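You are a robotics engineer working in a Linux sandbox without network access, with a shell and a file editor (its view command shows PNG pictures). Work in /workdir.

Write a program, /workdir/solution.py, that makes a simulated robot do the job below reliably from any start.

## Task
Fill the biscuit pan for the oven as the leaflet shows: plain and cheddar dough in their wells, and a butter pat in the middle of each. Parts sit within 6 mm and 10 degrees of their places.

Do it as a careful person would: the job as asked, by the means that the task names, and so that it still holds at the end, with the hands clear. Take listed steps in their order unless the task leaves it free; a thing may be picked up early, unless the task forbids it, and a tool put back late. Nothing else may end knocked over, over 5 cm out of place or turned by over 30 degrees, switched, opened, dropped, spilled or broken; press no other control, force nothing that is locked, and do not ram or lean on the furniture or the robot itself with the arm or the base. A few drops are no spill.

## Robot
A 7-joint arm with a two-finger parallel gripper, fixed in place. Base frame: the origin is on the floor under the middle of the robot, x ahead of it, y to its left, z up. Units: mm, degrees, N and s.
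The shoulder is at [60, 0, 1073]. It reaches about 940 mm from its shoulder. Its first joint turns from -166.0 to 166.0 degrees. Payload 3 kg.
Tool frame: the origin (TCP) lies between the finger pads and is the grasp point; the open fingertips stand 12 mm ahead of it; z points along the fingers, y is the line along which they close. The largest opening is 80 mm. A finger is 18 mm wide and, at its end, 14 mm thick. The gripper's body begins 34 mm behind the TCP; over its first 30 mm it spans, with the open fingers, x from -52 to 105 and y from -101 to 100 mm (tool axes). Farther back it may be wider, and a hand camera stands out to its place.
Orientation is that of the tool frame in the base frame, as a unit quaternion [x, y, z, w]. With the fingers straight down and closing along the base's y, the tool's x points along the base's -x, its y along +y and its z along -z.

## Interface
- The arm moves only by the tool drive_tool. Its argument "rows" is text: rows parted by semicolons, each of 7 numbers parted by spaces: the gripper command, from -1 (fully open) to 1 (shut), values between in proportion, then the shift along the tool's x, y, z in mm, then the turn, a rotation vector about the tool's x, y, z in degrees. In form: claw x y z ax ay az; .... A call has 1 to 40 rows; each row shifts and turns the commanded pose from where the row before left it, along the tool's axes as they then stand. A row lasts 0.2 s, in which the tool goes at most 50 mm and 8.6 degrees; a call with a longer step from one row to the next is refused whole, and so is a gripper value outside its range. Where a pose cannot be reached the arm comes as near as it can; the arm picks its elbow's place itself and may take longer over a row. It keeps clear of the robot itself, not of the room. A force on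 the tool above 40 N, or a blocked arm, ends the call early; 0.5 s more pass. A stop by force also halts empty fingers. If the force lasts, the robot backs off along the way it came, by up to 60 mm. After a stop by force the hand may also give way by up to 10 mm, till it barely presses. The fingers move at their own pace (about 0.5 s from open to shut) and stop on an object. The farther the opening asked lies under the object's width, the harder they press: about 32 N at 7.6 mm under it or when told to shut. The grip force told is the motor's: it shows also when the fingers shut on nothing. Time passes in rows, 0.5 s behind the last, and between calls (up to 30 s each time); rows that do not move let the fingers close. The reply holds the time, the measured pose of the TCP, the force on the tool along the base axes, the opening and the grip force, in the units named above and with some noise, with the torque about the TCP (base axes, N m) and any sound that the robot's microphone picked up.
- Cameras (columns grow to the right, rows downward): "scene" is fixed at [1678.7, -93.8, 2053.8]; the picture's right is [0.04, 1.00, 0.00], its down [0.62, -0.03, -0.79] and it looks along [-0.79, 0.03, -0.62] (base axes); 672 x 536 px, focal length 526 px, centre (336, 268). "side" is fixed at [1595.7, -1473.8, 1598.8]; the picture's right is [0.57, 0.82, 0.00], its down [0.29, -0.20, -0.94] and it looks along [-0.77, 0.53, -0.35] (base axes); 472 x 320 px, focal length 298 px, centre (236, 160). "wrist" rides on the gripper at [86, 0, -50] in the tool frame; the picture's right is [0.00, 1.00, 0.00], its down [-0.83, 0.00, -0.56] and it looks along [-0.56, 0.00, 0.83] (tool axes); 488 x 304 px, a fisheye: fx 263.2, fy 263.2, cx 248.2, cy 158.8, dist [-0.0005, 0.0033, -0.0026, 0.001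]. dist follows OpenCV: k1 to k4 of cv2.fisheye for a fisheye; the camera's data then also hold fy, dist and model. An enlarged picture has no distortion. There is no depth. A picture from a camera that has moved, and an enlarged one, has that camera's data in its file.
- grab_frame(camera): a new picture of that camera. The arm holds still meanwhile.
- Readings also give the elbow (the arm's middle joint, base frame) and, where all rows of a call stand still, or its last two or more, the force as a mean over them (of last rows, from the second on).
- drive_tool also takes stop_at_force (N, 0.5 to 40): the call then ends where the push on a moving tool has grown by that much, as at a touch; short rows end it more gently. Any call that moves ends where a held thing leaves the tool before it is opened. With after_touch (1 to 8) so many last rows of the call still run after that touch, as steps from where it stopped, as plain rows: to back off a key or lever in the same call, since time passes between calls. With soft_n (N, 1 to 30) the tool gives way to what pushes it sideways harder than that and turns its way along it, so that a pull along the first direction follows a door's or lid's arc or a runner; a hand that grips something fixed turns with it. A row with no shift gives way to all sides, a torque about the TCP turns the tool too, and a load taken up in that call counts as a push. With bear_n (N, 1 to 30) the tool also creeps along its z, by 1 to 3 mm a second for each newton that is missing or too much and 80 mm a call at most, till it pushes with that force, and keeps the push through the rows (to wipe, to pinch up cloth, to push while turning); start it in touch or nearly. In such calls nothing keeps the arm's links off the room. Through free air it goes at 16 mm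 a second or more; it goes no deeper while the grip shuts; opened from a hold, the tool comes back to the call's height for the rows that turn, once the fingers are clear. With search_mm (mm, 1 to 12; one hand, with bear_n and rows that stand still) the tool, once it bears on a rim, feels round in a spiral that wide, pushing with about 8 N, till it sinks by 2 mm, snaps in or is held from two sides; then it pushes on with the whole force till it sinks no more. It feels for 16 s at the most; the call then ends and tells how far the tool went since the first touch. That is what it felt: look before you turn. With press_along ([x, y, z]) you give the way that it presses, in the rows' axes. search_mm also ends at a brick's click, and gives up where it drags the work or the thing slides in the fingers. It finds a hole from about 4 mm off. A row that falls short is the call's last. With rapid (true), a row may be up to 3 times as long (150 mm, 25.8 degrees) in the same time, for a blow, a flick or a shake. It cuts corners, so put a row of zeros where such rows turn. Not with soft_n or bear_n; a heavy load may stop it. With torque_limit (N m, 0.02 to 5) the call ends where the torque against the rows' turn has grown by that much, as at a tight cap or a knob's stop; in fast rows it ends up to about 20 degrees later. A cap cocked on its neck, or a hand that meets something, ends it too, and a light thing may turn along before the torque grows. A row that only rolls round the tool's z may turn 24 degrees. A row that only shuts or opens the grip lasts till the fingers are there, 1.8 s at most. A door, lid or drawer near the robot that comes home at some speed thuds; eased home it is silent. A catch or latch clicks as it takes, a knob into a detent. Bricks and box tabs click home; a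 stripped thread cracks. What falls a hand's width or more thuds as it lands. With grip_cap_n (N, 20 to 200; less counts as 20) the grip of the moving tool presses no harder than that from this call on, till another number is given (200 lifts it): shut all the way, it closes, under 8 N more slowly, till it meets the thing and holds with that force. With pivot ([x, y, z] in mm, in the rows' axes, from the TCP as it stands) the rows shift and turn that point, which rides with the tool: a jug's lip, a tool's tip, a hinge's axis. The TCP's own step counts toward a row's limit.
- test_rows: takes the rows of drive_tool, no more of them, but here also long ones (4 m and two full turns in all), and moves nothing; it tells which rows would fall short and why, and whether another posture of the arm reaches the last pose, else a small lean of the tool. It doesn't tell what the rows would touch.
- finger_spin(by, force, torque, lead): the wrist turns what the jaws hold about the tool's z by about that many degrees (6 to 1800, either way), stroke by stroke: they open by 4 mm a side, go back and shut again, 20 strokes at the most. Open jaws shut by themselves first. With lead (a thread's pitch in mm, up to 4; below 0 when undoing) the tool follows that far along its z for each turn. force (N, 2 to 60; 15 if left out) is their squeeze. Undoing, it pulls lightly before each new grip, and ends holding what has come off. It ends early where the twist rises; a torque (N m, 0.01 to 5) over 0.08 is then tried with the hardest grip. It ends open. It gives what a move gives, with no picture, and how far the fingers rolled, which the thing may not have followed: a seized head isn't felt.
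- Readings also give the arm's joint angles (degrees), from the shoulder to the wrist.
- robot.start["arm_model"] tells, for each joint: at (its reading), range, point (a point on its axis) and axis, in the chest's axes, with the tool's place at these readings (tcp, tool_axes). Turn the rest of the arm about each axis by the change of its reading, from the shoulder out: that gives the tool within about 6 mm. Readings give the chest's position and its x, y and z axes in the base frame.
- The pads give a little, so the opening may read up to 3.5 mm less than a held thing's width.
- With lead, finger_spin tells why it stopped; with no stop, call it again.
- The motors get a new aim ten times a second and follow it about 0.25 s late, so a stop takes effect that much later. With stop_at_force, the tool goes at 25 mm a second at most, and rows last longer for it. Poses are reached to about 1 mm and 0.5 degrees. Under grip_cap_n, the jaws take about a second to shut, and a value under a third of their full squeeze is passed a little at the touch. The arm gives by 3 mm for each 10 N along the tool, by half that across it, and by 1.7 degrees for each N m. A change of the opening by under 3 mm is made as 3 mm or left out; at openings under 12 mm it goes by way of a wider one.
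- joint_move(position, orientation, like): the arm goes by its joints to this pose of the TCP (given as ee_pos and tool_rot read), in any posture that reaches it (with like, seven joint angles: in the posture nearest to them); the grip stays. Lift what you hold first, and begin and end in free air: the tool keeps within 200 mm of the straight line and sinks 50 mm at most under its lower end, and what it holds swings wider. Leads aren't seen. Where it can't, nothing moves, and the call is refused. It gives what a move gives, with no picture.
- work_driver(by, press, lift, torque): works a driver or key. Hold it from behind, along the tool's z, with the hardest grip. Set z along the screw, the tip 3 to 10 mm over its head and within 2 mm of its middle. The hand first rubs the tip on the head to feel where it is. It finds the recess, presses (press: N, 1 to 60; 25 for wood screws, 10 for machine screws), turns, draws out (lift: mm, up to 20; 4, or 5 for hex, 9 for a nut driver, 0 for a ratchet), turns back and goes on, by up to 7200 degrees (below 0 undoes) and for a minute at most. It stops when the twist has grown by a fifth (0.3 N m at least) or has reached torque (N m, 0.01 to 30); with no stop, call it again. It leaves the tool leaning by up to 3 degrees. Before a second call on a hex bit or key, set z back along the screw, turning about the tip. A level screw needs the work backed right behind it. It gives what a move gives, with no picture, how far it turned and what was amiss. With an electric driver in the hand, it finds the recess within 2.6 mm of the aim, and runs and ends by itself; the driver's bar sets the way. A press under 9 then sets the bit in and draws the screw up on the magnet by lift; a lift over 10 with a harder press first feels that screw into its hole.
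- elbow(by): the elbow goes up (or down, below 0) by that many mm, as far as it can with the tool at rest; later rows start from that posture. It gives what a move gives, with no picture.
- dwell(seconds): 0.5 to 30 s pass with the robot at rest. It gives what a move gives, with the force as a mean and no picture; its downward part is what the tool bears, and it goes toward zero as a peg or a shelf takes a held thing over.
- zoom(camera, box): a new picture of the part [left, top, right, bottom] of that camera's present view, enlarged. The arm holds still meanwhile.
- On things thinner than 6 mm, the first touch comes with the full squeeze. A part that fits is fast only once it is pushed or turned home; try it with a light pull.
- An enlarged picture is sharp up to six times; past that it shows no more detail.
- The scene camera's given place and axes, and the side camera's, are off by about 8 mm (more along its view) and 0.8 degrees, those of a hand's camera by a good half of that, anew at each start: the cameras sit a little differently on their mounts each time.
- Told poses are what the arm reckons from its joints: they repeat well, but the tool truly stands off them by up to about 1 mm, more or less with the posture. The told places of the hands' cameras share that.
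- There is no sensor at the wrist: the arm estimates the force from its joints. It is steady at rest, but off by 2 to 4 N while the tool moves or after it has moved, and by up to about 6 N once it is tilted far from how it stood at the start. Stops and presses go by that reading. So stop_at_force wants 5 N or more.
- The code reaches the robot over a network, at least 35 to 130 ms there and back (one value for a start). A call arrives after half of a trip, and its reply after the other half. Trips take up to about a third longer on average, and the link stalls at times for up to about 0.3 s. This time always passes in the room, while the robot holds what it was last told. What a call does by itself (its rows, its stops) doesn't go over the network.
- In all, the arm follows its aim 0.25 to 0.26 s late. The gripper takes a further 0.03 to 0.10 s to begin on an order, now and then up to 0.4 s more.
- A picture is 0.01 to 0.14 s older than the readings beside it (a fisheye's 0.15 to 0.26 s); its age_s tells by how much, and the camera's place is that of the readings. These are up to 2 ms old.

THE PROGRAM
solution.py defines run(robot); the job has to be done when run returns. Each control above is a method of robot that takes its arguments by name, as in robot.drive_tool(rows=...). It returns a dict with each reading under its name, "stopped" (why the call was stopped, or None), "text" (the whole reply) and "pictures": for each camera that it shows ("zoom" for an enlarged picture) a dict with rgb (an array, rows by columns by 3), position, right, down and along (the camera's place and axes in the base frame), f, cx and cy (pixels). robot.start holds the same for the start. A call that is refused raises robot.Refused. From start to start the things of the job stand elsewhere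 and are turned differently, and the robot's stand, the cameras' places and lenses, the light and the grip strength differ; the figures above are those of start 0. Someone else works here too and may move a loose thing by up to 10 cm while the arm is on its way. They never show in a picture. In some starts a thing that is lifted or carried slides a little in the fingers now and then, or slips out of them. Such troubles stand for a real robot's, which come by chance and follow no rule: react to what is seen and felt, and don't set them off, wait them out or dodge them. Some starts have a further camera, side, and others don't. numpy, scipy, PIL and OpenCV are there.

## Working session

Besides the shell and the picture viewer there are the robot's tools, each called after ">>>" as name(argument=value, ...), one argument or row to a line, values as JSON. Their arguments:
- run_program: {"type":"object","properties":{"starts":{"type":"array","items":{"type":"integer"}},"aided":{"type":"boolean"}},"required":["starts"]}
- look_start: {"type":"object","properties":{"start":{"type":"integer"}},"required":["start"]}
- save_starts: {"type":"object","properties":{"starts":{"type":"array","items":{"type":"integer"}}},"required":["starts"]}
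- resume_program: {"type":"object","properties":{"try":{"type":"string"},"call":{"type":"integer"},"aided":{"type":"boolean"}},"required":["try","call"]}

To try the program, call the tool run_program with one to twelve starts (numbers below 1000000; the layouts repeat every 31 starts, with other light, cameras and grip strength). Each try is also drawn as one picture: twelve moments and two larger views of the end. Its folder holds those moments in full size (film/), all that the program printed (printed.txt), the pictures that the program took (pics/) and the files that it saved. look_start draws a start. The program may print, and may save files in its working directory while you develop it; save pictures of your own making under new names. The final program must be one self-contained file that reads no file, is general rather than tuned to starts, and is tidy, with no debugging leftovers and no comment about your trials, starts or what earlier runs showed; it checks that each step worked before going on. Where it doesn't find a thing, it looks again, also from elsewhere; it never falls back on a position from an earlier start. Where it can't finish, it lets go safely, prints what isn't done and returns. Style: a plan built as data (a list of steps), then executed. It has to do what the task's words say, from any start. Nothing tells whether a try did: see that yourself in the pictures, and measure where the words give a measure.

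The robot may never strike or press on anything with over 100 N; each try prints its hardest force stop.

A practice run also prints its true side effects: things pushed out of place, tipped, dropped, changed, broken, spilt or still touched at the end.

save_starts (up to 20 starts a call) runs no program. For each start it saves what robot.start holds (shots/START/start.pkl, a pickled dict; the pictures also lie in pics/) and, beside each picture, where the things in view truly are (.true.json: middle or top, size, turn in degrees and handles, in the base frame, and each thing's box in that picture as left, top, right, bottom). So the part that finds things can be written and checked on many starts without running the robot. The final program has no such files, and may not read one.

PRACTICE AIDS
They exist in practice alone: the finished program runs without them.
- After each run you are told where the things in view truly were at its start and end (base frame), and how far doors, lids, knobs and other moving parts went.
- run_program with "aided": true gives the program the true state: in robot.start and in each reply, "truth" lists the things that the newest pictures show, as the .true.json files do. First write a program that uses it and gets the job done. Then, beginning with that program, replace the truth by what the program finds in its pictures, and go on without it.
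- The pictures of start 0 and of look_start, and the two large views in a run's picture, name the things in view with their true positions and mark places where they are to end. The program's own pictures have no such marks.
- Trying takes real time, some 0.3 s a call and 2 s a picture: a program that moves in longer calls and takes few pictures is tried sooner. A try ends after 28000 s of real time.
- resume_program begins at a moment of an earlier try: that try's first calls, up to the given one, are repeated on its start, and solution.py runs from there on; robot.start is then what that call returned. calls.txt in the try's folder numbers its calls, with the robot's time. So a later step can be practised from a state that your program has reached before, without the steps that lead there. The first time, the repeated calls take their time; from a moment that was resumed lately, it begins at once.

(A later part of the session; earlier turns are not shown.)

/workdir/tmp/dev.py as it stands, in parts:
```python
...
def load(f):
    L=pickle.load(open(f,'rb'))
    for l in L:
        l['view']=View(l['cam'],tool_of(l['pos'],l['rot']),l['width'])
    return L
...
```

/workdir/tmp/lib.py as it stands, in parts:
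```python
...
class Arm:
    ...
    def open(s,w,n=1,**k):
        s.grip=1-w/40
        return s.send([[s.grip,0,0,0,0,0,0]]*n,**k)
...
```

View /workdir/tmp/a.png

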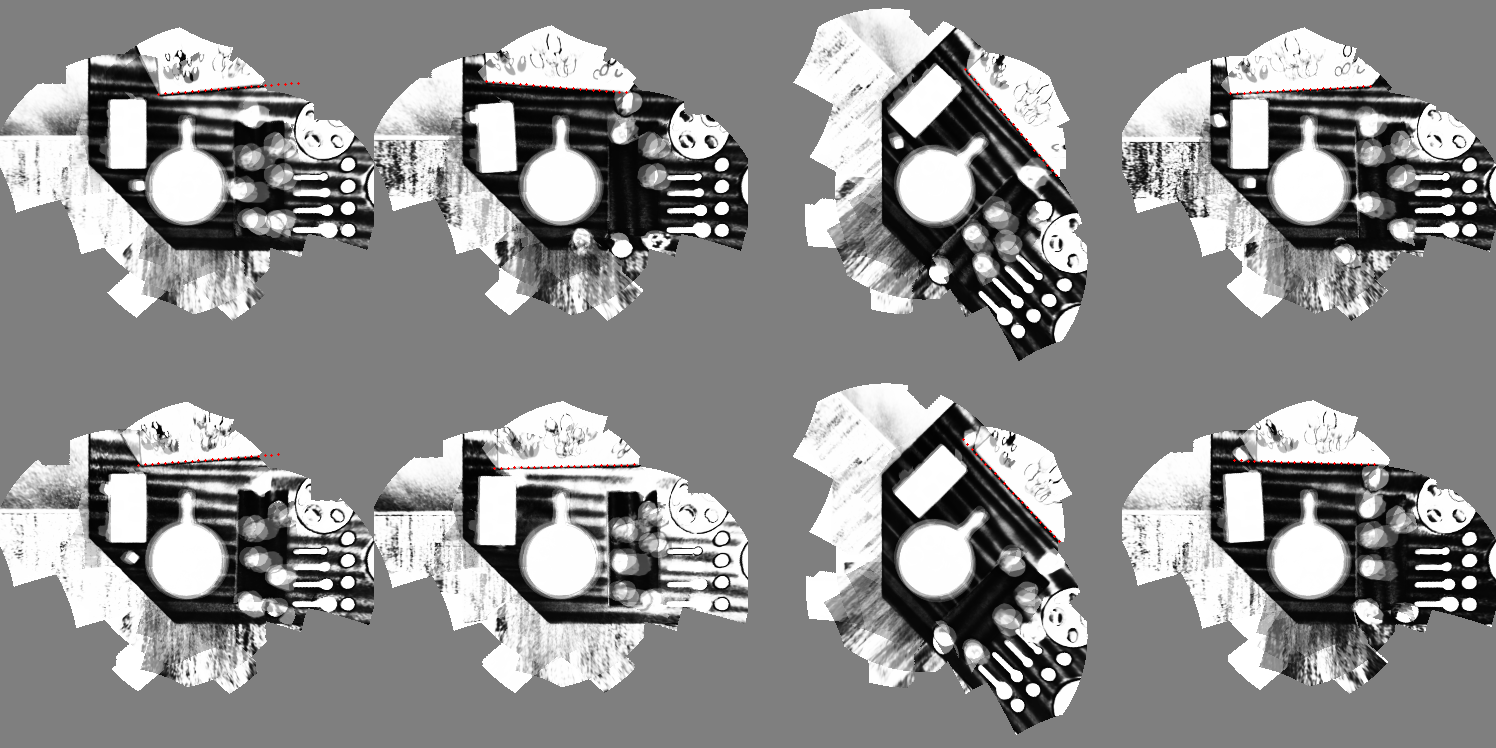

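```bash
cd /workdir; wc -l src/* tmp/dev.py; cat src/a_base.py src/b_view.py src/c_fit.py
```

```text
   80 src/a_base.py
  116 src/b_view.py
  161 src/c_fit.py
  102 src/d_shapes.py
  185 src/e_scene.py
   28 tmp/dev.py
  672 total
"""Fill the biscuit pan: plain dough, then cheddar dough, then a butter pat on each.

Lengths are in mm, angles in degrees; a pose is a 4 x 4 matrix in the robot's base frame.
"""
from dataclasses import dataclass, field
from itertools import product

import cv2
import numpy as np
from scipy import ndimage
from scipy.spatial.transform import Rotation

# ---------------------------------------------------------------- the workplace

TABLE = 740.0
PAN_RADIUS, PAN_HEIGHT, PAN_FLOOR = 106.0, 17.0, 5.0
PAN_OUTLINE = 16.0  # height of the bevelled rim, the outline on its far side
PAN_BELLY = (105.5, 7.0)  # radius and height of the outline on its near side
WELL_RADIUS, WELL_PITCH = 31.5, 68.0
# The pan's frame lies on the table under the middle well, with x along the handle.
HANDLE = np.array([[108.0, 15.3], [132.0, 11.3], [183.0, 14.3]])  # (x, half width)
HANDLE_TIP = 195.0
BOARD = 7.5  # thickness of the pastry board and the butter slab
# The leaflet's frame lies in the middle of its lower edge, with x the way that it leans back.
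LEAFLET_WIDTH, LEAFLET_DEPTH, LEAFLET_HEIGHT = 420.0, 193.0, 265.0

# ---------------------------------------------------------------- poses


def pose(position=(0, 0, 0), turn=(0, 0, 0)):
    """The pose at a position, turned by a rotation vector."""
    matrix = np.eye(4)
    matrix[:3, :3] = cv2.Rodrigues(np.radians(np.asarray(turn, float)))[0]
    matrix[:3, 3] = position
    return matrix


def apply(matrix, points):
    return np.asarray(points, float) @ matrix[:3, :3].T + matrix[:3, 3]


def inverse(matrix):
    return np.linalg.inv(matrix)


def shifted(matrix, by):
    return pose(by) @ matrix


def turn_of(matrix):
    return Rotation.from_matrix(matrix[:3, :3]).as_rotvec(degrees=True)


def tilt_of(matrix):
    return np.degrees(np.arccos(np.clip(matrix[2, 2], -1, 1)))


def bearing(vector):
    return np.degrees(np.arctan2(vector[1], vector[0]))


def direction(angle):
    """Level unit vector(s) with that bearing."""
    angle = np.radians(angle)
    return np.stack([np.cos(angle), np.sin(angle), 0 * angle], -1)


def wrap(angle, period=360):
    return (angle + period / 2) % period - period / 2


def norm(vectors):
    return np.linalg.norm(vectors, axis=-1)


def apart(first, second):
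    """Level distance between two poses."""
    return norm(first[:2, 3] - second[:2, 3])


# ---------------------------------------------------------------- pictures

# What the hand hides from its camera, as boxes in the tool frame: (low corner, high corner).
# A finger's y is counted from its pad.
FINGER = [((-9.3, 0, -6), (9.3, 14.5, 12)), ((-10.5, 4, -15), (10.5, 21, -6)),
          ((-10.5, 8, -36), (10.5, 27, -15))]
BODY = [((-20, -101, -112), (20, 101, -34)), ((-52, -18, -84), (-20, 18, -45)),
        ((70, -22, -84), (111, 22, -47)), ((-45, -45, -160), (45, 45, -108))]
# From the logarithms of red, green and blue to lightness, redness and paleness.
COLOUR = np.array([[0.5, 1.0, -0.15], [0.5, -1.2, -1.15], [0.0, 0.2, 1.0]], np.float32)
# Mean and spread of each material's colour, counted from that of the table top.
TINTS = {"plain": ((0.46, -0.111, 0.11), (0.25, 0.02, 0.09)),
         "cheddar": ((0.31, 0.045, -0.52), (0.25, 0.055, 0.23)),
         "butter": ((0.41, -0.192, -0.26), (0.3, 0.025, 0.14)),
         "wood": ((0.05, -0.012, -0.03), (0.35, 0.025, 0.11))}
OTHER_TINTS = 0.5  # density of all other colours, on the scale of those above


def corners(box):
    return np.array(list(product(*zip(*box))), float)


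class View:
    """A picture with its camera; `camera` has x to the right, y down and z along the view."""

    def __init__(self, picture, tool=None, opening=0.0):
        self.picture = picture
        self.told = np.eye(4)
        self.told[:3] = np.column_stack([picture[k] for k in ("right", "down", "along", "position")])
        self.camera = self.told
        self.tool, self.opening = tool, opening
        self.rgb = cv2.GaussianBlur(picture["rgb"].astype(np.float32), (0, 0), 0.7)
        self.colour = np.log(self.rgb + 6) @ COLOUR
        self.open = np.ones(self.rgb.shape[:2], np.uint8)
        self.materials = {}

    def correct(self, mount):
        """Take the camera's true seat on the hand into account, and mask out the fingers."""
        self.camera = self.told @ mount
        self.open[:] = 1
        for box, side in product(FINGER, (-1, 1)):
            points = (corners(box) + [0, self.opening / 2, 0]) * [1, side, 1]
            points += 2.0 * np.sign(points - points.mean(0))
            pixels = np.clip(self.project(apply(self.tool, points)), -5000, 5000)
            cv2.fillConvexPoly(self.open, cv2.convexHull(pixels.astype(np.int32)), 0)
        return self

    def classify(self, wood):
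        """Work out for each pixel how likely it shows each material."""
        colour = cv2.GaussianBlur(self.colour, (0, 0), max(0.6, self.picture["f"] / 350)) - wood
        density = {name: np.exp(-0.5 * norm((colour - mean) / spread) ** 2) / np.prod(spread) / 16
                   for name, (mean, spread) in TINTS.items()}
        total = sum(density.values()) + OTHER_TINTS
        self.materials = {name: (value / total).astype(np.float32) for name, value in density.items()}
        return self

    @property
    def eye(self):
        return self.camera[:3, 3]

    def project(self, points, camera=None):
        camera = self.camera if camera is None else camera
        local = (np.asarray(points, float) - camera[:3, 3]) @ camera[:3, :3]
        across, depth = local[..., :2], local[..., 2:]
        if self.picture.get("model") == "fisheye":
            radius = norm(across)[..., None] + 1e-9
            angle = np.minimum(np.arctan2(radius, depth), 1.4)
            bend = np.polyval([*self.picture["dist"][::-1], 1], angle ** 2)
            flat = across * angle * bend / radius
        else:
            flat = across / np.maximum(depth, 1e-3)
        return flat * self.picture["f"] + [self.picture["cx"] - 0.5, self.picture["cy"] - 0.5]

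    def sample(self, image, pixels, blank=np.nan):
        """The image's values at these pixels; blank outside it and behind the fingers."""
        grid = np.clip(pixels, -9999, 9999).astype(np.float32).reshape(len(pixels), -1, 2)
        values = cv2.remap(image, grid, None, cv2.INTER_LINEAR, borderMode=cv2.BORDER_REPLICATE)
        values[cv2.remap(self.open, grid, None, cv2.INTER_NEAREST) == 0] = blank
        return values.reshape(pixels.shape[:-1] + image.shape[2:])

    def at(self, points, image=None):
        return self.sample(self.colour if image is None else image, self.project(points))

    def pixels_per_mm(self, point):
        return self.picture["f"] / norm(point - self.eye)


def grid(middle, half, step, height):
    """Points of a level square, rows along y and columns along x."""
    ticks = np.arange(-half, half + step / 2, step)
    x, y = np.meshgrid(middle[0] + ticks, middle[1] + ticks)
    return np.dstack([x, y, np.full_like(x, height)])


def ring(inner, outer):
    """A filter kernel that averages over a ring (radii in cells)."""
    ticks = np.arange(-int(outer), int(outer) + 1)
    radius = np.hypot(*np.meshgrid(ticks, ticks))
    inside = ((radius >= inner) & (radius <= outer)).astype(np.float32)
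    return inside / inside.sum()


def average(image, kernel, least=0.5):
    """Filter an image with gaps; blank where less than that share of the kernel is filled."""
    share = cv2.filter2D(np.isfinite(image).astype(np.float32), -1, kernel, borderType=0)
    total = cv2.filter2D(np.nan_to_num(image).astype(np.float32), -1, kernel, borderType=0)
    return np.where(share >= least, total / np.maximum(share, 1e-6), np.nan)


def peaks(score, spacing, least):
    """Cells of the local maxima, best first."""
    score = np.nan_to_num(score, nan=-9.0)
    found = np.argwhere((score == ndimage.maximum_filter(score, spacing)) & (score >= least))
    return sorted(map(tuple, found), key=lambda cell: -score[cell])


# ---------------------------------------------------------------- fitting shapes to edges


def circle(radius, height, count, middle=(0, 0, 0)):
    """Points, tangents and outward normals of a level circle."""
    angles = (np.arange(count) + 0.5) * 360 / count
    outward = direction(angles)
    return radius * outward + [0, 0, height] + middle, direction(angles + 90), outward


def faces(eye, points, normals):
    """Cosine between the normals and the way to the eye."""
    way = eye - points
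    return (way * normals).sum(-1) / norm(way)


class Pan:
    """Outline of the pan, to be found as a step from dark to light."""

    def edges(self, eye):
        points, tangents, outward = circle(PAN_RADIUS, PAN_OUTLINE, 150)
        belly, facing = circle(*PAN_BELLY, 150)[0], faces(eye, points, outward)
        points = np.where(facing[:, None] > 0.1, belly, points)
        keep = (points[:, 0] < PAN_RADIUS - 4) & ((facing < 0.03) | (facing > 0.1))
        x = np.linspace(114, 180, 16)
        for side in (-1, 1):
            edge = np.column_stack([x, side * np.interp(x, *HANDLE.T), 0 * x + PAN_OUTLINE])
            points = np.vstack([points, edge])
            tangents = np.vstack([tangents, np.tile([-side, 0, 0], (len(x), 1))])
            keep = np.append(keep, faces(eye, edge, np.array([0, side, 0])) < 0.03)
        return points[keep], tangents[keep]

    def contrast(self, step):
        return step[..., 0]

    def distance(self, points):
        level, height = points[..., :2], points[..., 2]
        disc = box_distance(np.stack([norm(level) - PAN_RADIUS, height - PAN_HEIGHT], -1))
        well = norm(level[..., None, :] - WELLS[:, :2]).min(-1)
        hollow = box_distance(np.stack([well - WELL_RADIUS, PAN_FLOOR - height], -1))
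        handle = box_distance(abs(points - [HANDLE_TIP - 48, 0, 0]) - [48, HANDLE[0, 1], PAN_HEIGHT])
        return np.minimum(np.maximum(disc, -hollow), handle)


PAN = Pan()
WELLS = np.vstack([np.zeros(3), WELL_PITCH * direction(60.0 * np.arange(6))])  # 1 is next to the handle


@dataclass
class Marks:
    """Where edge points of a shape were found in a view."""
    view: View
    points: np.ndarray
    normals: np.ndarray
    pixels: np.ndarray
    weights: np.ndarray
    scale: float

    def misses(self, where, camera=None):
        """How far, in mm, the shape's edges lie off the marks."""
        shown = self.view.project(apply(where, self.points), camera)
        return ((shown - self.pixels) * self.normals).sum(-1) / self.scale


def mark_edges(view, shape, where, reach, hidden=None):
    """Look for each edge point of the shape within `reach` mm of where it should show."""
    points, tangents = shape.edges(apply(inverse(where), view.eye))
    placed = apply(where, points)
    pixels = view.project(placed)
    along = view.project(apply(where, points + 0.1 * tangents)) - pixels
    along /= norm(along)[:, None] + 1e-9
    normals = along[:, ::-1] * [-1, 1]
    scale = view.pixels_per_mm(where[:3, 3])
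    step = max(0.5, 0.15 * scale)
    margin = 5
    count = int(max(reach * scale, 1.5) / step) + margin
    offsets = np.arange(-count, count + 1) * step
    strips = (pixels[:, None, None] + offsets[:, None, None] * normals[:, None, None]
              + 2 * step * np.arange(-2, 3)[:, None] * along[:, None, None])
    profiles = view.sample(view.rgb, strips).mean(2) + 6
    profiles /= profiles.mean(1, keepdims=True)
    change = ndimage.gaussian_filter1d(profiles, 1.3, axis=1, order=1, truncate=3) @ COLOUR
    strength = shape.contrast(change * 5)[:, margin - 1:1 - margin]
    offsets = offsets[margin - 1:1 - margin]
    seen = np.isfinite(strength).all(1)
    if hidden is not None:
        seen &= ~hidden(view, placed)
    strength = strength[seen]
    before, middle, after = strength[:, :-2], strength[:, 1:-1], strength[:, 2:]
    ridge = np.where((middle >= before) & (middle > after), middle, 0)
    best = (np.minimum(ridge, 0.5 + 0.1 * ridge) * (1 - 0.4 * (offsets[1:-1] / offsets[-1]) ** 2)).argmax(1)
    rows = np.arange(len(best))
    before, middle, after = before[rows, best], middle[rows, best], after[rows, best]
    between = np.clip((after - before) / (2 * np.maximum(2 * middle - before - after, 1e-6)), -1, 1)
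    found = pixels[seen] + (offsets[1:-1][best] + between * step)[:, None] * normals[seen]
    weights = np.clip((ridge[rows, best] - 0.04) / 0.1, 0, 1)
    return Marks(view, points[seen], normals[seen], found, weights, scale)


def solve(misses, weights, spread, start, tolerance):
    """Robust Gauss-Newton steps on `misses`; `spread` is how far each unknown may plausibly go."""
    x = np.array(start, float)
    for _ in range(4):
        now = misses(x)
        slope = np.column_stack([(misses(x + 0.01 * unit) - now) / 0.01 for unit in np.eye(len(x))])
        trust = weights / (1 + (now / tolerance) ** 2) ** 2
        prior = 1 / np.square(spread)
        x -= np.linalg.solve(slope.T @ (slope * trust[:, None]) + np.diag(prior),
                             slope.T @ (trust * now) + prior * x)
    return x


def support(marks, where, tolerance):
    """The share of the visible edge points that were found where they belong."""
    hits = np.concatenate([(abs(m.misses(where)) < max(tolerance, 0.8 / m.scale)) * m.weights for m in marks])
    return hits.mean() if len(hits) >= 12 else 0.0


def calibrate(views, pan):
    """Fit the pan's place together with the seat of the hand camera; returns both and the support."""
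    def unpack(x):
        return pan @ pose([*x[:2], 0], [0, 0, x[2]]), pose(x[3:6], x[6:])

    x = np.zeros(9)
    for reach in (14, 8, 4, 2, 2):
        where, mount = unpack(x)
        marks = [mark_edges(view.correct(mount), PAN, where, reach) for view in views]

        def misses(x):
            where, mount = unpack(x)
            return np.concatenate([m.misses(where, m.view.told @ mount) for m in marks])

        weights = np.concatenate([m.weights for m in marks])
        x = solve(misses, weights, [50, 50, 20, 4, 4, 6, 0.5, 0.5, 0.5], x, reach / 2)
    where, mount = unpack(x)
    for view in views:
        view.correct(mount)
    return where, mount, support(marks, where, 1.2)


def spot_pan(view, middle, half):
    """Search a square of the table for a dark disc with a handle; returns (score, pose)."""
    step = 5.0
    points = grid(middle, half, step, TABLE + PAN_HEIGHT)
    light = view.at(points)[..., 0]
    contrast = average(light, ring(116 / step, 135 / step), 0.4) - average(light, ring(0, 96 / step))
    best = (0.0, None)
    for cell in peaks(contrast, 15, 0.4)[:6]:
        angles = np.arange(0, 360, 2.0)
        rays = view.at(points[cell] + np.arange(0, 200, step)[:, None, None] * direction(angles))[..., 0]
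        dark = rays < np.nanmedian(rays[:19]) + contrast[cell] / 2
        light_ring = np.isfinite(rays[24]) & ~dark[24]
        rim = (dark[16:19].all(0) & light_ring).mean()
        handle = ndimage.uniform_filter1d(dark[25:37].mean(0), 5, mode="wrap")
        handle -= ndimage.uniform_filter1d(dark[25:37].mean(0), 21, mode="wrap")
        score = rim * min(1.0, handle.max() / 0.45)
        if score > best[0]:
            best = (score, pose([*points[cell][:2], TABLE], [0, 0, angles[handle.argmax()]]))
    return best
```

```bash
cd /workdir; cat src/d_shapes.py src/e_scene.py; cat tmp/dev.py; cat tmp/t8.py
```

```text
def box_distance(offsets):
    """Signed distance to a box, from how far a point lies beyond each pair of its faces."""
    return norm(np.maximum(offsets, 0)) + np.minimum(offsets.max(-1), 0)


class Food:
    """A piece's outline, to be found as any change of colour."""

    def contrast(self, step):
        return norm(step * [1.0, 4.0, 1.5])


class Round(Food):
    """A dough round, in its own frame: the origin in its middle and z along its axis."""
    width, height = 54.0, 28.0
    rims = ((26.9, 10.0), (25.9, -14.0))  # (radius, height): the top is domed above its rim

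    def edges(self, eye):
        points, tangents = [], []
        for radius, height in self.rims:
            rim, along, outward = circle(radius, height, 64)
            face, wall = faces(eye, rim, np.array([0, 0, np.sign(height)])), faces(eye, rim, outward)
            keep = (face > 0) | (wall > 0.15)
            points.append(rim[keep])
            tangents.append(along[keep])
        return np.vstack(points), np.vstack(tangents)

    def hull(self):
        return np.vstack([circle(self.width / 2, side * self.height / 2, 24)[0] for side in (-1, 1)])

    def face(self):
        return np.vstack([circle(radius, self.rims[0][1], 16)[0] for radius in (19, 23)])

    def distance(self, points):
        return box_distance(np.stack([norm(points[..., :2]) - self.width / 2,
                                      abs(points[..., 2]) - self.height / 2], -1))


class Pat(Food):
    """A butter pat, in its own frame: the origin in its middle and z across its thickness."""
    width, height = 24.0, 13.0
    half = np.array([width, width, height]) / 2

    def edges(self, eye):
        points, tangents = [], []
        axes = np.eye(3)
        for axis, first, second in product(range(3), (-1, 1), (-1, 1)):
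            normals = [first * axes[axis - 1], second * axes[axis - 2]]
            middle = sum(normals) * (self.half - 0.2)
            low, high = sorted(faces(eye, middle, normal) for normal in normals)
            if high > 0.15 and not 0 < low < 0.1 or high > 0 > low and axis == 2:
                reach = self.half[axis] - 2.5
                line = middle + np.arange(-reach, reach + 0.1, 1.9)[:, None] * axes[axis]
                points.append(line)
                tangents.append(np.tile(axes[axis], (len(line), 1)))
        return np.vstack(points), np.vstack(tangents)

    def hull(self):
        return corners((-self.half, self.half))

    def face(self):
        return grid((0, 0), 8, 4, self.height / 2).reshape(-1, 3)

    def distance(self, points):
        return box_distance(abs(points) - self.half)


class Leaflet:
    """The leaflet with its stand, as a wedge."""

    def distance(self, points):
        x, y, z = np.moveaxis(points, -1, 0)
        sheet = (z * LEAFLET_DEPTH - x * LEAFLET_HEIGHT) / np.hypot(LEAFLET_DEPTH, LEAFLET_HEIGHT)
        return box_distance(np.stack([np.maximum(sheet, z - LEAFLET_HEIGHT), abs(y) - LEAFLET_WIDTH / 2,
                                      x - LEAFLET_DEPTH], -1))


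ROUND, PAT, LEAFLET = Round(), Pat(), Leaflet()
SHAPES = {"plain": ROUND, "cheddar": ROUND, "butter": PAT}


def fit(shape, where, views, spread, reaches, hidden=None, axes=np.eye(4)):
    """Move a shape onto its edges in the views; returns its pose and the support.

    `spread` tells how far it may plausibly shift along and turn about the given axes.
    """
    frame = axes.copy()
    frame[:3, 3] = where[:3, 3]
    inside = inverse(frame) @ where

    def moved(x):
        return frame @ pose(x[:3], x[3:]) @ inside

    x = np.zeros(6)
    for reach in reaches:
        marks = [mark_edges(view, shape, moved(x), reach, hidden) for view in views]
        weights = np.concatenate([m.weights * min(1.0, m.scale / 2) for m in marks])
        x = solve(lambda x: np.concatenate([m.misses(moved(x)) for m in marks]),
                  weights, spread, x, max(reach / 2, 0.8))
    return moved(x), support(marks, moved(x), 1.0)


# ---------------------------------------------------------------- what lies on the table


@dataclass(eq=False)
class Piece:
    kind: str
    pose: np.ndarray
    views: list = field(default_factory=list)  # the views that show it where it lies now

    @property
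    def shape(self):
        return SHAPES[self.kind]

    @property
    def middle(self):
        return self.pose[:3, 3]

    def distance(self, points):
        return self.shape.distance(apply(inverse(self.pose), points))


def mosaic(views, points, material):
    """How likely these points show a material, on average over the views that are near enough."""
    layers = np.array([np.where(norm(points - view.eye) < 500, view.at(points, view.materials[material]), np.nan)
                       for view in views])
    count = np.isfinite(layers).sum(0)
    return np.where(count > 0, np.nansum(layers, 0) / np.maximum(count, 1), np.nan)


def tint(views, piece):
    """The share of the piece's top that has its colour; None where no view shows it."""
    points = apply(piece.pose, piece.shape.face())
    shares = np.concatenate([view.at(points, view.materials[piece.kind]) for view in views])
    shares = shares[np.isfinite(shares)]
    return shares.mean() if len(shares) >= len(points) / 2 else None


class Scene:
    """What the pictures have shown: the pan, the leaflet, the food and any other clutter."""

    def __init__(self):
        self.pan = self.leaflet = self.clutter = None
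        self.pieces = []

    def well(self, number):
        return self.pan @ pose(WELLS[number])

    def clearance(self, points, ignore=None):
        """Distance from the points to the nearest thing, the table left aside."""
        nearest = PAN.distance(apply(inverse(self.pan), points))
        middle = points.reshape(-1, 3).mean(0)
        extent = norm(points - middle).max()
        for piece in self.pieces:
            if piece is not ignore and norm(piece.middle - middle) < extent + 60:
                nearest = np.minimum(nearest, piece.distance(points))
        return nearest

    def leaflet_clearance(self, points):
        if self.leaflet is None:
            return np.full(points.shape[:-1], np.inf)
        return LEAFLET.distance(apply(inverse(self.leaflet), points))

    def cluttered(self, points):
        """How likely something other than bare wood lies under the points."""
        origin, step, image = self.clutter
        cells = ((points[..., :2] - origin) / step)[..., ::-1]
        return ndimage.map_coordinates(image, np.moveaxis(cells, -1, 0), order=1)

    def hiding(self, subject):
        """A test for which points the other things hide from a view."""
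        def hidden(view, points):
            way = view.eye - points
            steps = np.array([2, 4, 7, 11, 16, 22, 30, 40, 52])[:, None, None]
            rays = points + steps * way / norm(way)[:, None]
            covered = np.zeros(len(points), bool)
            if subject is not None:
                covered = (PAN.distance(apply(inverse(self.pan), rays)) < 0).any(0)
            for piece in self.pieces:
                if piece is not subject and norm(points - piece.middle).min() < 80:
                    covered |= (piece.distance(rays) < 0.3).any(0)
            return covered
        return hidden

    def floors(self, where):
        """Heights on which a piece may rest at that place."""
        if apart(where, self.pan) < PAN_RADIUS:
            return TABLE + np.array([PAN_FLOOR, PAN_HEIGHT, PAN_FLOOR + ROUND.height])
        return TABLE + np.array([0, BOARD])

    def settle(self, piece, where, views):
        """Put a fitted pose on the surface next under it, and fit once more at that height."""
        flat = tilt_of(where) < 5
        if flat:
            where = pose(where[:3, 3], [0, 0, bearing(where[:, 0])])
        gaps = self.floors(where) - apply(where, piece.shape.hull())[:, 2].min()
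        gap = gaps[abs(gaps).argmin()]
        if abs(gap) > 3.5:
            return where
        lean = 0.001 if flat else 2
        return fit(piece.shape, shifted(where, [0, 0, gap]), views, [4, 4, 0.001, lean, lean, 6], (2.5, 1.5),
                   self.hiding(piece))[0]

    def measure(self, piece, views, thorough=False):
        """Fit the piece to the views, also from tilted guesses; returns its pose and the support."""
        def attempt(start, reaches):
            return fit(piece.shape, start, views, [5, 5, 4, 10, 10, 15], reaches, self.hiding(piece))

        where, best = attempt(piece.pose, (5, 3, 2, 1.5))
        if thorough or best < 0.85 or tilt_of(where) > 4:
            top = apply(where, [0, 0, piece.shape.height / 2])
            level = pose(turn=[0, 0, bearing(where[:, 0])]) @ pose([0, 0, -piece.shape.height / 2])
            for angle in range(0, 360, 60):
                other, share = attempt(pose(top, 18 * direction(float(angle))) @ level, (4, 3, 2, 1.5))
                if share > best + 0.02 and apart(other, where) < 12:
                    where, best = other, share
        return self.settle(piece, where, views), best

    def candidates(self, kind, views):
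        """Places that have the colour and size of that kind, best first."""
        shape = SHAPES[kind]
        step, middle = 2.5, apply(self.pan, [60, -40, 0])
        inner, outer = (ring(4, 9), ring(13, 16)) if shape is ROUND else (ring(0, 3.6), ring(8, 10))
        tops = TABLE + shape.height + np.array([-2, 6, 17, 31])
        scores = []
        for top in tops:
            points = grid(middle, 460, step, top)
            share = mosaic(views, points, kind)
            score = average(share, inner, 0.7) - 0.6 * np.nan_to_num(average(share, outer))
            score[self.leaflet_clearance(points) < 5] = 0
            if top > tops[1]:
                score[norm(points - self.pan[:3, 3]) > PAN_RADIUS + 40] = 0
            scores.append(np.nan_to_num(score))
        for cell in peaks(np.max(scores, 0), 9, 0.3)[:16]:
            top = tops[np.argmax([score[cell] for score in scores])]
            yield np.array([*points[cell][:2], top - shape.height / 2])

    def discover(self, kind, views, wanted):
        """Add the pieces of that kind that the views show, up to the number wanted."""
        found = []
        for middle in self.candidates(kind, views):
            shape = SHAPES[kind]
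            if any(other.shape is shape and norm(other.middle - middle) < 0.7 * shape.width
                   for other in self.pieces + [piece for _, piece in found]):
                continue
            piece = Piece(kind, pose(middle))
            piece.views = [view for view in views if norm(view.eye - middle) < 500 and tint([view], piece)]
            if not piece.views:
                continue
            if shape is PAT:
                tries = [fit(PAT, pose(middle, [0, 0, turn]), piece.views, [4, 4, 3, 2, 2, 15], (4, 2.5, 1.5))
                         for turn in (0, 30, 60)]
                piece.pose = max(tries, key=lambda result: result[1])[0]
            piece.pose, share = self.measure(piece, piece.views)
            colour = tint(piece.views, piece) or 0
            if share > 0.4 and colour > 0.5:
                found.append((share + colour, piece))
        missing = wanted - sum(piece.kind == kind for piece in self.pieces)
        found.sort(key=lambda result: -result[0])
        self.pieces += [piece for _, piece in found[:max(missing, 0)]]

    def map_table(self, views):
        """Note where the table isn't bare, and find the leaflet's lower edge beyond the handle."""
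        step = 3.0
        points = grid(self.pan[:3, 3], 560, step, TABLE)
        self.clutter = (points[0, 0, :2], step, np.nan_to_num(1 - mosaic(views, points, "wood"), nan=0.5))
        along = np.linspace(-LEAFLET_WIDTH / 2, LEAFLET_WIDTH / 2, 43)
        probes = [([x, y, 0], np.sign(x)) for x in (-16, -5, 5, 16) for y in along]
        probes += [([x, side * (LEAFLET_WIDTH / 2 + y), 0], -2 * np.sign(y))
                   for x in (3, 8, 13) for side in (-1, 1) for y in (-24, -14, -5, 5, 14, 24)]
        weights = np.array([weight for _, weight in probes])
        shifts = np.array(list(product(np.arange(220, 380, 4), np.arange(-240, 120, 6), [0])))
        best, self.leaflet = 0.2, None
        for turn in np.arange(-12, 12.1, 1.5):
            placed = apply(pose(turn=[0, 0, turn]), [probe for probe, _ in probes]) + shifts[:, None]
            scores = self.cluttered(apply(self.pan, placed)) @ weights / abs(weights).sum() * 2
            if scores.max() > best:
                best, self.leaflet = scores.max(), self.pan @ pose(shifts[scores.argmax()], [0, 0, turn])


def wood_colour(views, pan):
    """The colour of the table round the pan, by which the light's cast is taken out."""
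    points = apply(pan, np.vstack([circle(radius, 0, 90)[0] for radius in (120, 128)]))
    return np.nanmedian(np.vstack([view.at(points) for view in views]), 0)


import glob,pickle,json,sys,time,os
import warnings; warnings.filterwarnings('ignore')
exec(''.join(open(f).read() for f in sorted(glob.glob('/workdir/src/*.py'))))
np.set_printoptions(precision=2,suppress=True,linewidth=170)
def tool_of(pos,rot):
    T=np.eye(4); T[:3,:3]=Rotation.from_quat(rot).as_matrix(); T[:3,3]=pos; return T
def true_pan(T):
    p=[t for t in T if 'pan' in t['name']][0]
    return pose([*p['centre'][:2],TABLE],[0,0,p['yaw']+90])@pose([-44.5,0,0])
def load(f):
    L=pickle.load(open(f,'rb'))
    for l in L:
        l['view']=View(l['cam'],tool_of(l['pos'],l['rot']),l['width'])
    return L
LOGS=sorted(glob.glob('/workdir/runs/01[456]_*/log.pkl'))
def shot(i):
    s=pickle.load(open(f'/workdir/shots/{i}/start.pkl','rb'))
    return s,json.load(open(f'/workdir/shots/{i}/pics/000_scene.true.json'))['things']
def kind_of(t): return 'plain' if 'plain' in t['name'] else 'cheddar' if 'cheddar' in t['name'] else 'butter' if t['name']=='butter pat' else None
def inview(v,c,m=12):
    u=v.project(c); h,w=v.open.shape
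    return m<u[0]<w-m and m<u[1]<h-m and v.open[int(u[1]),int(u[0])]
def calibrated(f):
    L=load(f); P=true_pan(L[0]['truth']); V=[l['view'] for l in L if l['tag'][0]=='v']
    W,M,sup=calibrate(V,P)
    for l in L:
        if l['tag']=='close': l['view'].correct(M)
    return L,V,W,M
exec(open('/workdir/tmp/dev.py').read())
G=[]
for f in LOGS:
    L,V,W,M=calibrated(f); t0=time.time()
    w=wood_colour(V,W); [v.classify(w) for v in V]
    S=Scene(); S.pan=W; S.map_table(V); t1=time.time()
    for k,n in (('plain',4),('cheddar',3),('butter',7)): S.discover(k,V,n+3)
    T=[t for t in L[3]['truth'] if kind_of(t)]
    lf=[t for l in L for t in l['truth'] if t['name']=='leaflet']
    c=apply(S.leaflet,[96.5,0,0])
    print(f[-16:-8],'pan',(W-true_pan(L[0]['truth']))[:2,3],'leaf',c[:2],round(bearing(S.leaflet[:,0])-90,1),[(t['centre'],t['yaw']) for t in lf[:1]],len(S.pieces),'t',round(t1-t0,1),round(time.time()-t1,1))
    for p in S.pieces:
        t=min(T,key=lambda t:norm(p.middle-t['centre'])); e=p.middle-t['centre']; et=tilt_of(p.pose)-t['tilt']; ey=wrap(bearing(p.pose[:,0])-t['yaw'],90)*(p.kind=='butter')
        if kind_of(t)!=p.kind or norm(e)>2.8 or abs(et)>5 or abs(ey)>4: print('    ',p.kind,p.middle,e,round(et),t['tilt'],round(ey),len(p.views),round(tint(p.views,p),2))
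    im=cv2.cvtColor((S.clutter[2]*255).astype(np.uint8),cv2.COLOR_GRAY2BGR)
    for q in apply(S.leaflet,[[0,y,0] for y in range(-210,211,20)]): cv2.circle(im,tuple(((q[:2]-S.clutter[0])/3).astype(int)),1,(0,0,255),-1)
    G.append(im[::-1])
cv2.imwrite('tmp/a.png',np.vstack([np.hstack(G[:4]),np.hstack(G[4:8])]))
```

```bash
cd /workdir; cat solution.py; ls; ls runs | tail -30; ls tmp
```

```text
import numpy as np, pickle, cv2, math
from scipy.spatial.transform import Rotation as Rot
def down(yaw):
    "tool pointing down; yaw 0: camera looks toward +x"
    return Rot.from_euler('z',yaw,degrees=True).as_matrix()@np.diag([-1.,1,-1])
class Arm:
    def __init__(s,robot):
        s.robot=robot; s.r=robot.start; s.grip=-1
    def pose(s):
        return np.array(s.r['ee_pos']),Rot.from_quat(s.r['tool_rot']).as_matrix()
    def rows(s,p0,R0,p,R,step=45,turn=8,grip=None):
        g=s.grip if grip is None else grip
        rv=Rot.from_matrix(R0.T@R).as_rotvec(degrees=True)
        n=max(1,math.ceil(np.linalg.norm(p-p0)/step),math.ceil(np.linalg.norm(rv)/turn))
        out=[];Rc=R0
        for i in range(n):
            d=Rc.T@(p-p0)/n
            out.append([g,*d,*(rv/n)]); Rc=Rc@Rot.from_rotvec(rv/n,degrees=True).as_matrix()
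        return out
    def send(s,rows,**k):
        s.r=s.robot.drive_tool(rows=";".join(" ".join(f"{v:.4f}" for v in r) for r in rows),**k); return s.r
    def go(s,p,R=None,step=45,still=0,**k):
        p0,R0=s.pose()
        if R is None:R=R0
        rows=s.rows(p0,R0,np.array(p,float),R,step)+[[s.grip,0,0,0,0,0,0]]*still
        for i in range(0,len(rows),40): s.send(rows[i:i+40],**k)
        return s.r
    def open(s,w,n=1,**k):
        s.grip=1-w/40
        return s.send([[s.grip,0,0,0,0,0,0]]*n,**k)
def proj(c,P):
    d=np.asarray(P,float)-c['position']
    x,y,z=d@c['right'],d@c['down'],d@c['along']
    if c.get('model')=='fisheye':
        r=np.hypot(x,y);th=np.arctan2(r,z);k=c['dist']
        td=th*(1+k[0]*th**2+k[1]*th**4+k[2]*th**6+k[3]*th**8)
        return np.stack([c['cx']+c['f']*td*x/r,c['cy']+c['f']*td*y/r],-1)
    return np.stack([c['cx']+c['f']*x/z,c['cy']+c['f']*y/z],-1)
def ladder(a,w0,log=True):
    w=w0; tr=[]
    for i in range(8):
        o=a.r['width']
        rows=[]
        if i: rows.append([1-(o+3)/40,0,0,0,0,0,0]); w=o-1
        a.grip=1-w/40
        a.send(rows+[[a.grip,0,0,0,0,0,0]]*2)
        tr.append((a.r['width'],a.r['grasp_force']))
        if a.r['grasp_force']>=1.8: break
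    if log: print('   ladder',tr)
def near(r,name,c):
    T=[t for t in r['truth'] if name in t['name']]
    t=min(T,key=lambda t:np.linalg.norm(np.array(t['centre'])-c))
    return t['centre'],t['tilt'],t['yaw']
def run(robot):
    a=Arm(robot)
    T=robot.start['truth']
    pan=[t for t in T if 'pan' in t['name']][0]; y=pan['yaw']
    last={i:t['centre'] for i,t in enumerate(T)}
    def chk(tag):
        for t in a.r['truth']:
            d=min((np.linalg.norm(np.array(t['centre'])-c),i) for i,c in last.items() if T[i]['name']==t['name']) if any(u['name']==t['name'] for u in T) else (0,0)
            if d[0]>1.8:
                print(tag,'t',a.r['t'],'tcp',a.r['ee_pos'],t['name'],last[d[1]],'->',t['centre'],t['yaw'],t['tilt']); last[d[1]]=t['centre']
    a.go([500,300,950],down(110)); a.go([520,320,950],down(190))
    D=[t for t in T if 'dough' in t['name']]
    D.sort(key=lambda t:('ched' in t['name'],math.hypot(t['centre'][0]-60,t['centre'][1])))
    for k,t in enumerate(D):
        c=np.array(t['centre']); az=math.degrees(math.atan2(c[1],c[0]-60)); r=math.hypot(c[0]-60,c[1])
        ln=float(np.clip((r-770)/4,0,25)); ax=np.array([math.sin(math.radians(az)),-math.cos(math.radians(az)),0])
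        R=Rot.from_rotvec(ax*ln,degrees=True).as_matrix()@down(az+150)
        a.go(c-R[:,2]*90,R,still=2); a.r=robot.dwell(seconds=1);chk(f'{k}')
        a.go(np.array(pan['centre'])+[0,-44,100],down(190)); chk(f'{k} back')
    for k,t in enumerate([t for t in T if t['name']=='butter pat']):
        a.go(np.array(t['centre'])+[0,0,80],down(90),still=2); a.r=robot.dwell(seconds=1);chk(f'pat {k}')
        a.go(np.array(pan['centre'])+[0,-44,100],down(90)); chk(f'{k} back')
pics
runs
shots
solution.py
src
start0
tmp
007_start0
007_start1
007_start9
008_start0
009_start1
009_start9
010_start1
010_start9
011_start0
011_start28
011_start9
012_start19
012_start28
012_start9
014_start31
015_start33
016_start37
016_start40
016_start41
016_start42
016_start44
016_start45
017_start41
017_start42
018_start41
019_start41
020_start103
020_start41
020_start72
020_start73
a.png
b.png
dev.py
g.py
lib.py
m.py
sc0.png
sc12.png
sc18.png
sc24.png
sc30.png
sc6.png
t.py
t1.py
t2.py
t3.py
t4.py
t5.py
t6.py
t7.py
t8.py
w0.png
w16.png
```

View /workdir/start0/pics/000_scene.png

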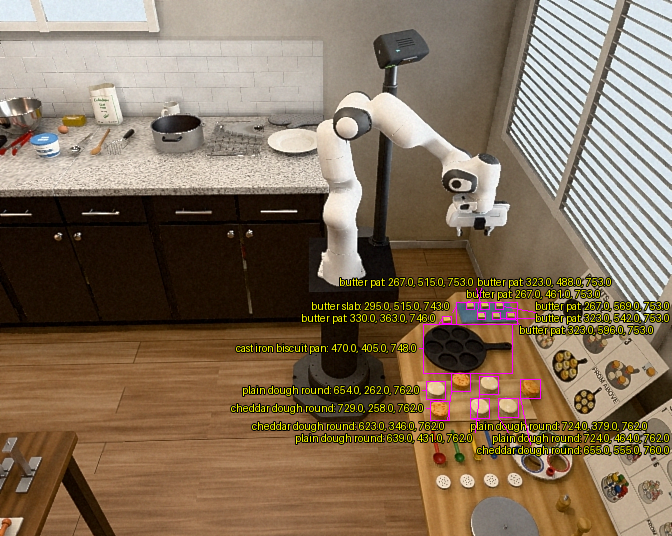

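```bash
cd /workdir; ls runs/016_start41 runs/016_start41/pics | head -60; cat tmp/t3.py; python3 - <<'E'
import json
for t in json.load(open('/workdir/shots/0/pics/000_scene.true.json'))['things']: print({k:v for k,v in t.items() if k!='box'})
E
```

```text
runs/016_start41:
calls.txt
film
film.png
log.pkl
pics
printed.txt
solution.py

runs/016_start41/pics:
000_scene.json
000_scene.png
000_side.json
000_side.png
000_wrist.json
000_wrist.png
001_zoom.json
001_zoom.png
004_wrist.json
004_wrist.png
008_wrist.json
008_wrist.png
011_wrist.json
011_wrist.png
016_wrist.json
016_wrist.png
020_wrist.json
020_wrist.png
025_wrist.json
025_wrist.png
028_wrist.json
028_wrist.png
031_zoom.json
031_zoom.png
033_zoom.json
033_zoom.png
035_zoom.json
035_zoom.png
037_zoom.json
037_zoom.png
040_zoom.json
040_zoom.png
042_zoom.json
042_zoom.png
044_zoom.json
044_zoom.png
049_zoom.json
049_zoom.png
051_zoom.json
051_zoom.png
054_zoom.json
054_zoom.png
056_zoom.json
056_zoom.png
058_zoom.json
058_zoom.png
061_zoom.json
061_zoom.png
063_zoom.json
063_zoom.png
exec(open('/workdir/tmp/dev.py').read())
rng=np.random.default_rng(0); A={}
for f in LOGS[1:]:
    L,V,W,M=calibrated(f)
    for l in L:
        if l['tag']!='close': continue
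        t=l['target']; k=kind_of(t); sh=SHAPES[k]; c=np.array(t['centre'],float)
        if not any(norm(c-u['centre'])<2 for u in l['truth']): continue
        if k=='butter' and t['tilt']==0: c[2]+=.5
        s=pose(c+rng.normal(0,1.5,3),[0,0,t['yaw']+rng.normal(0,5)])
        vs=[v for v in V if inview(v,c) and v.pixels_per_mm(c)>.55]
        r=(6,4,2.5,1.5,1.5) if k!='butter' else (4,3,2,1.5,1.5)
        a,sa=fit(sh,s,vs,[6,6,4,10,10,15],r)
        b,sb=fit(sh,a,[l['view']],[4,4,3,6,6,8],(3,2,1.5,1.2))
        d,sd=fit(sh,b,vs+[l['view']],[4,4,3,6,6,8],(2,1.5,1.2))
        for n,q,sq in (('survey',a,sa),('close',b,sb),('both',d,sd)):
            e=[*(q[:3,3]-c),tilt_of(q)-t['tilt'],wrap(bearing(q[:3,0])-t['yaw'],90) if k=='butter' else 0,sq]
            A.setdefault((k,n),[]).append(e)
            if max(abs(np.array(e[:3])))>3.2 or abs(e[3])>7 or abs(e[4])>4: print(f[-16:-8],k,n,c,t['tilt'],len(vs),np.array(e))
for k,e in A.items():
    e=np.array(e); print(k,len(e),'mean',e.mean(0),'sd',e.std(0),'minsup',e[:,5].min().round(2))
{'name': 'cast iron biscuit pan', 'centre': [470.0, 405.0, 748.0], 'size': [212.0, 301.0, 17.0], 'yaw': 0.0, 'tilt': 0, 'foot_top_z': [740.0, 757.0]}
{'name': 'plain dough round', 'centre': [654.0, 262.0, 762.0], 'size': [54.0, 54.0, 28.0], 'yaw': 87.0, 'tilt': 0, 'foot_top_z': [748.0, 776.0]}
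{'name': 'butter pat', 'centre': [330.0, 363.0, 746.0], 'size': [24.0, 24.0, 13.0], 'yaw': -176.0, 'tilt': 0, 'foot_top_z': [740.0, 753.0]}
{'name': 'plain dough round', 'centre': [724.0, 379.0, 762.0], 'size': [54.0, 54.0, 28.0], 'yaw': -130.0, 'tilt': 0, 'foot_top_z': [748.0, 776.0]}
{'name': 'butter pat', 'centre': [267.0, 461.0, 753.0], 'size': [24.0, 24.0, 13.0], 'yaw': 1.0, 'tilt': 0, 'foot_top_z': [747.0, 760.0]}
{'name': 'cheddar dough round', 'centre': [729.0, 258.0, 762.0], 'size': [54.0, 54.0, 28.0], 'yaw': -12.0, 'tilt': 0, 'foot_top_z': [748.0, 776.0]}
{'name': 'butter pat', 'centre': [323.0, 488.0, 753.0], 'size': [24.0, 24.0, 13.0], 'yaw': -1.0, 'tilt': 0, 'foot_top_z': [747.0, 760.0]}
{'name': 'plain dough round', 'centre': [724.0, 464.0, 762.0], 'size': [54.0, 54.0, 28.0], 'yaw': -30.0, 'tilt': 0, 'foot_top_z': [748.0, 776.0]}
{'name': 'butter pat', 'centre': [267.0, 515.0, 753.0], 'size': [24.0, 24.0, 13.0], 'yaw': 2.0, 'tilt': 0, 'foot_top_z': [747.0, 760.0]}
{'name': 'cheddar dough round', 'centre': [623.0, 346.0, 762.0], 'size': [54.0, 54.0, 28.0], 'yaw': -175.0, 'tilt': 0, 'foot_top_z': [748.0, 776.0]}
{'name': 'butter pat', 'centre': [323.0, 542.0, 753.0], 'size': [24.0, 24.0, 13.0], 'yaw': -3.0, 'tilt': 0, 'foot_top_z': [747.0, 760.0]}
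{'name': 'plain dough round', 'centre': [639.0, 431.0, 762.0], 'size': [54.0, 54.0, 28.0], 'yaw': -172.0, 'tilt': 0, 'foot_top_z': [748.0, 776.0]}
{'name': 'butter pat', 'centre': [267.0, 569.0, 753.0], 'size': [24.0, 24.0, 13.0], 'yaw': 3.0, 'tilt': 0, 'foot_top_z': [747.0, 760.0]}
{'name': 'cheddar dough round', 'centre': [655.0, 555.0, 760.0], 'size': [54.0, 54.0, 28.0], 'yaw': 105.0, 'tilt': 17, 'foot_top_z': [737.0, 783.0]}
{'name': 'butter pat', 'centre': [323.0, 596.0, 753.0], 'size': [24.0, 24.0, 13.0], 'yaw': -4.0, 'tilt': 0, 'foot_top_z': [747.0, 760.0]}
{'name': 'butter slab', 'centre': [295.0, 515.0, 743.0], 'size': [105.0, 200.0, 7.0], 'yaw': 0.0, 'tilt': 0, 'foot_top_z': [740.0, 747.0]}
```

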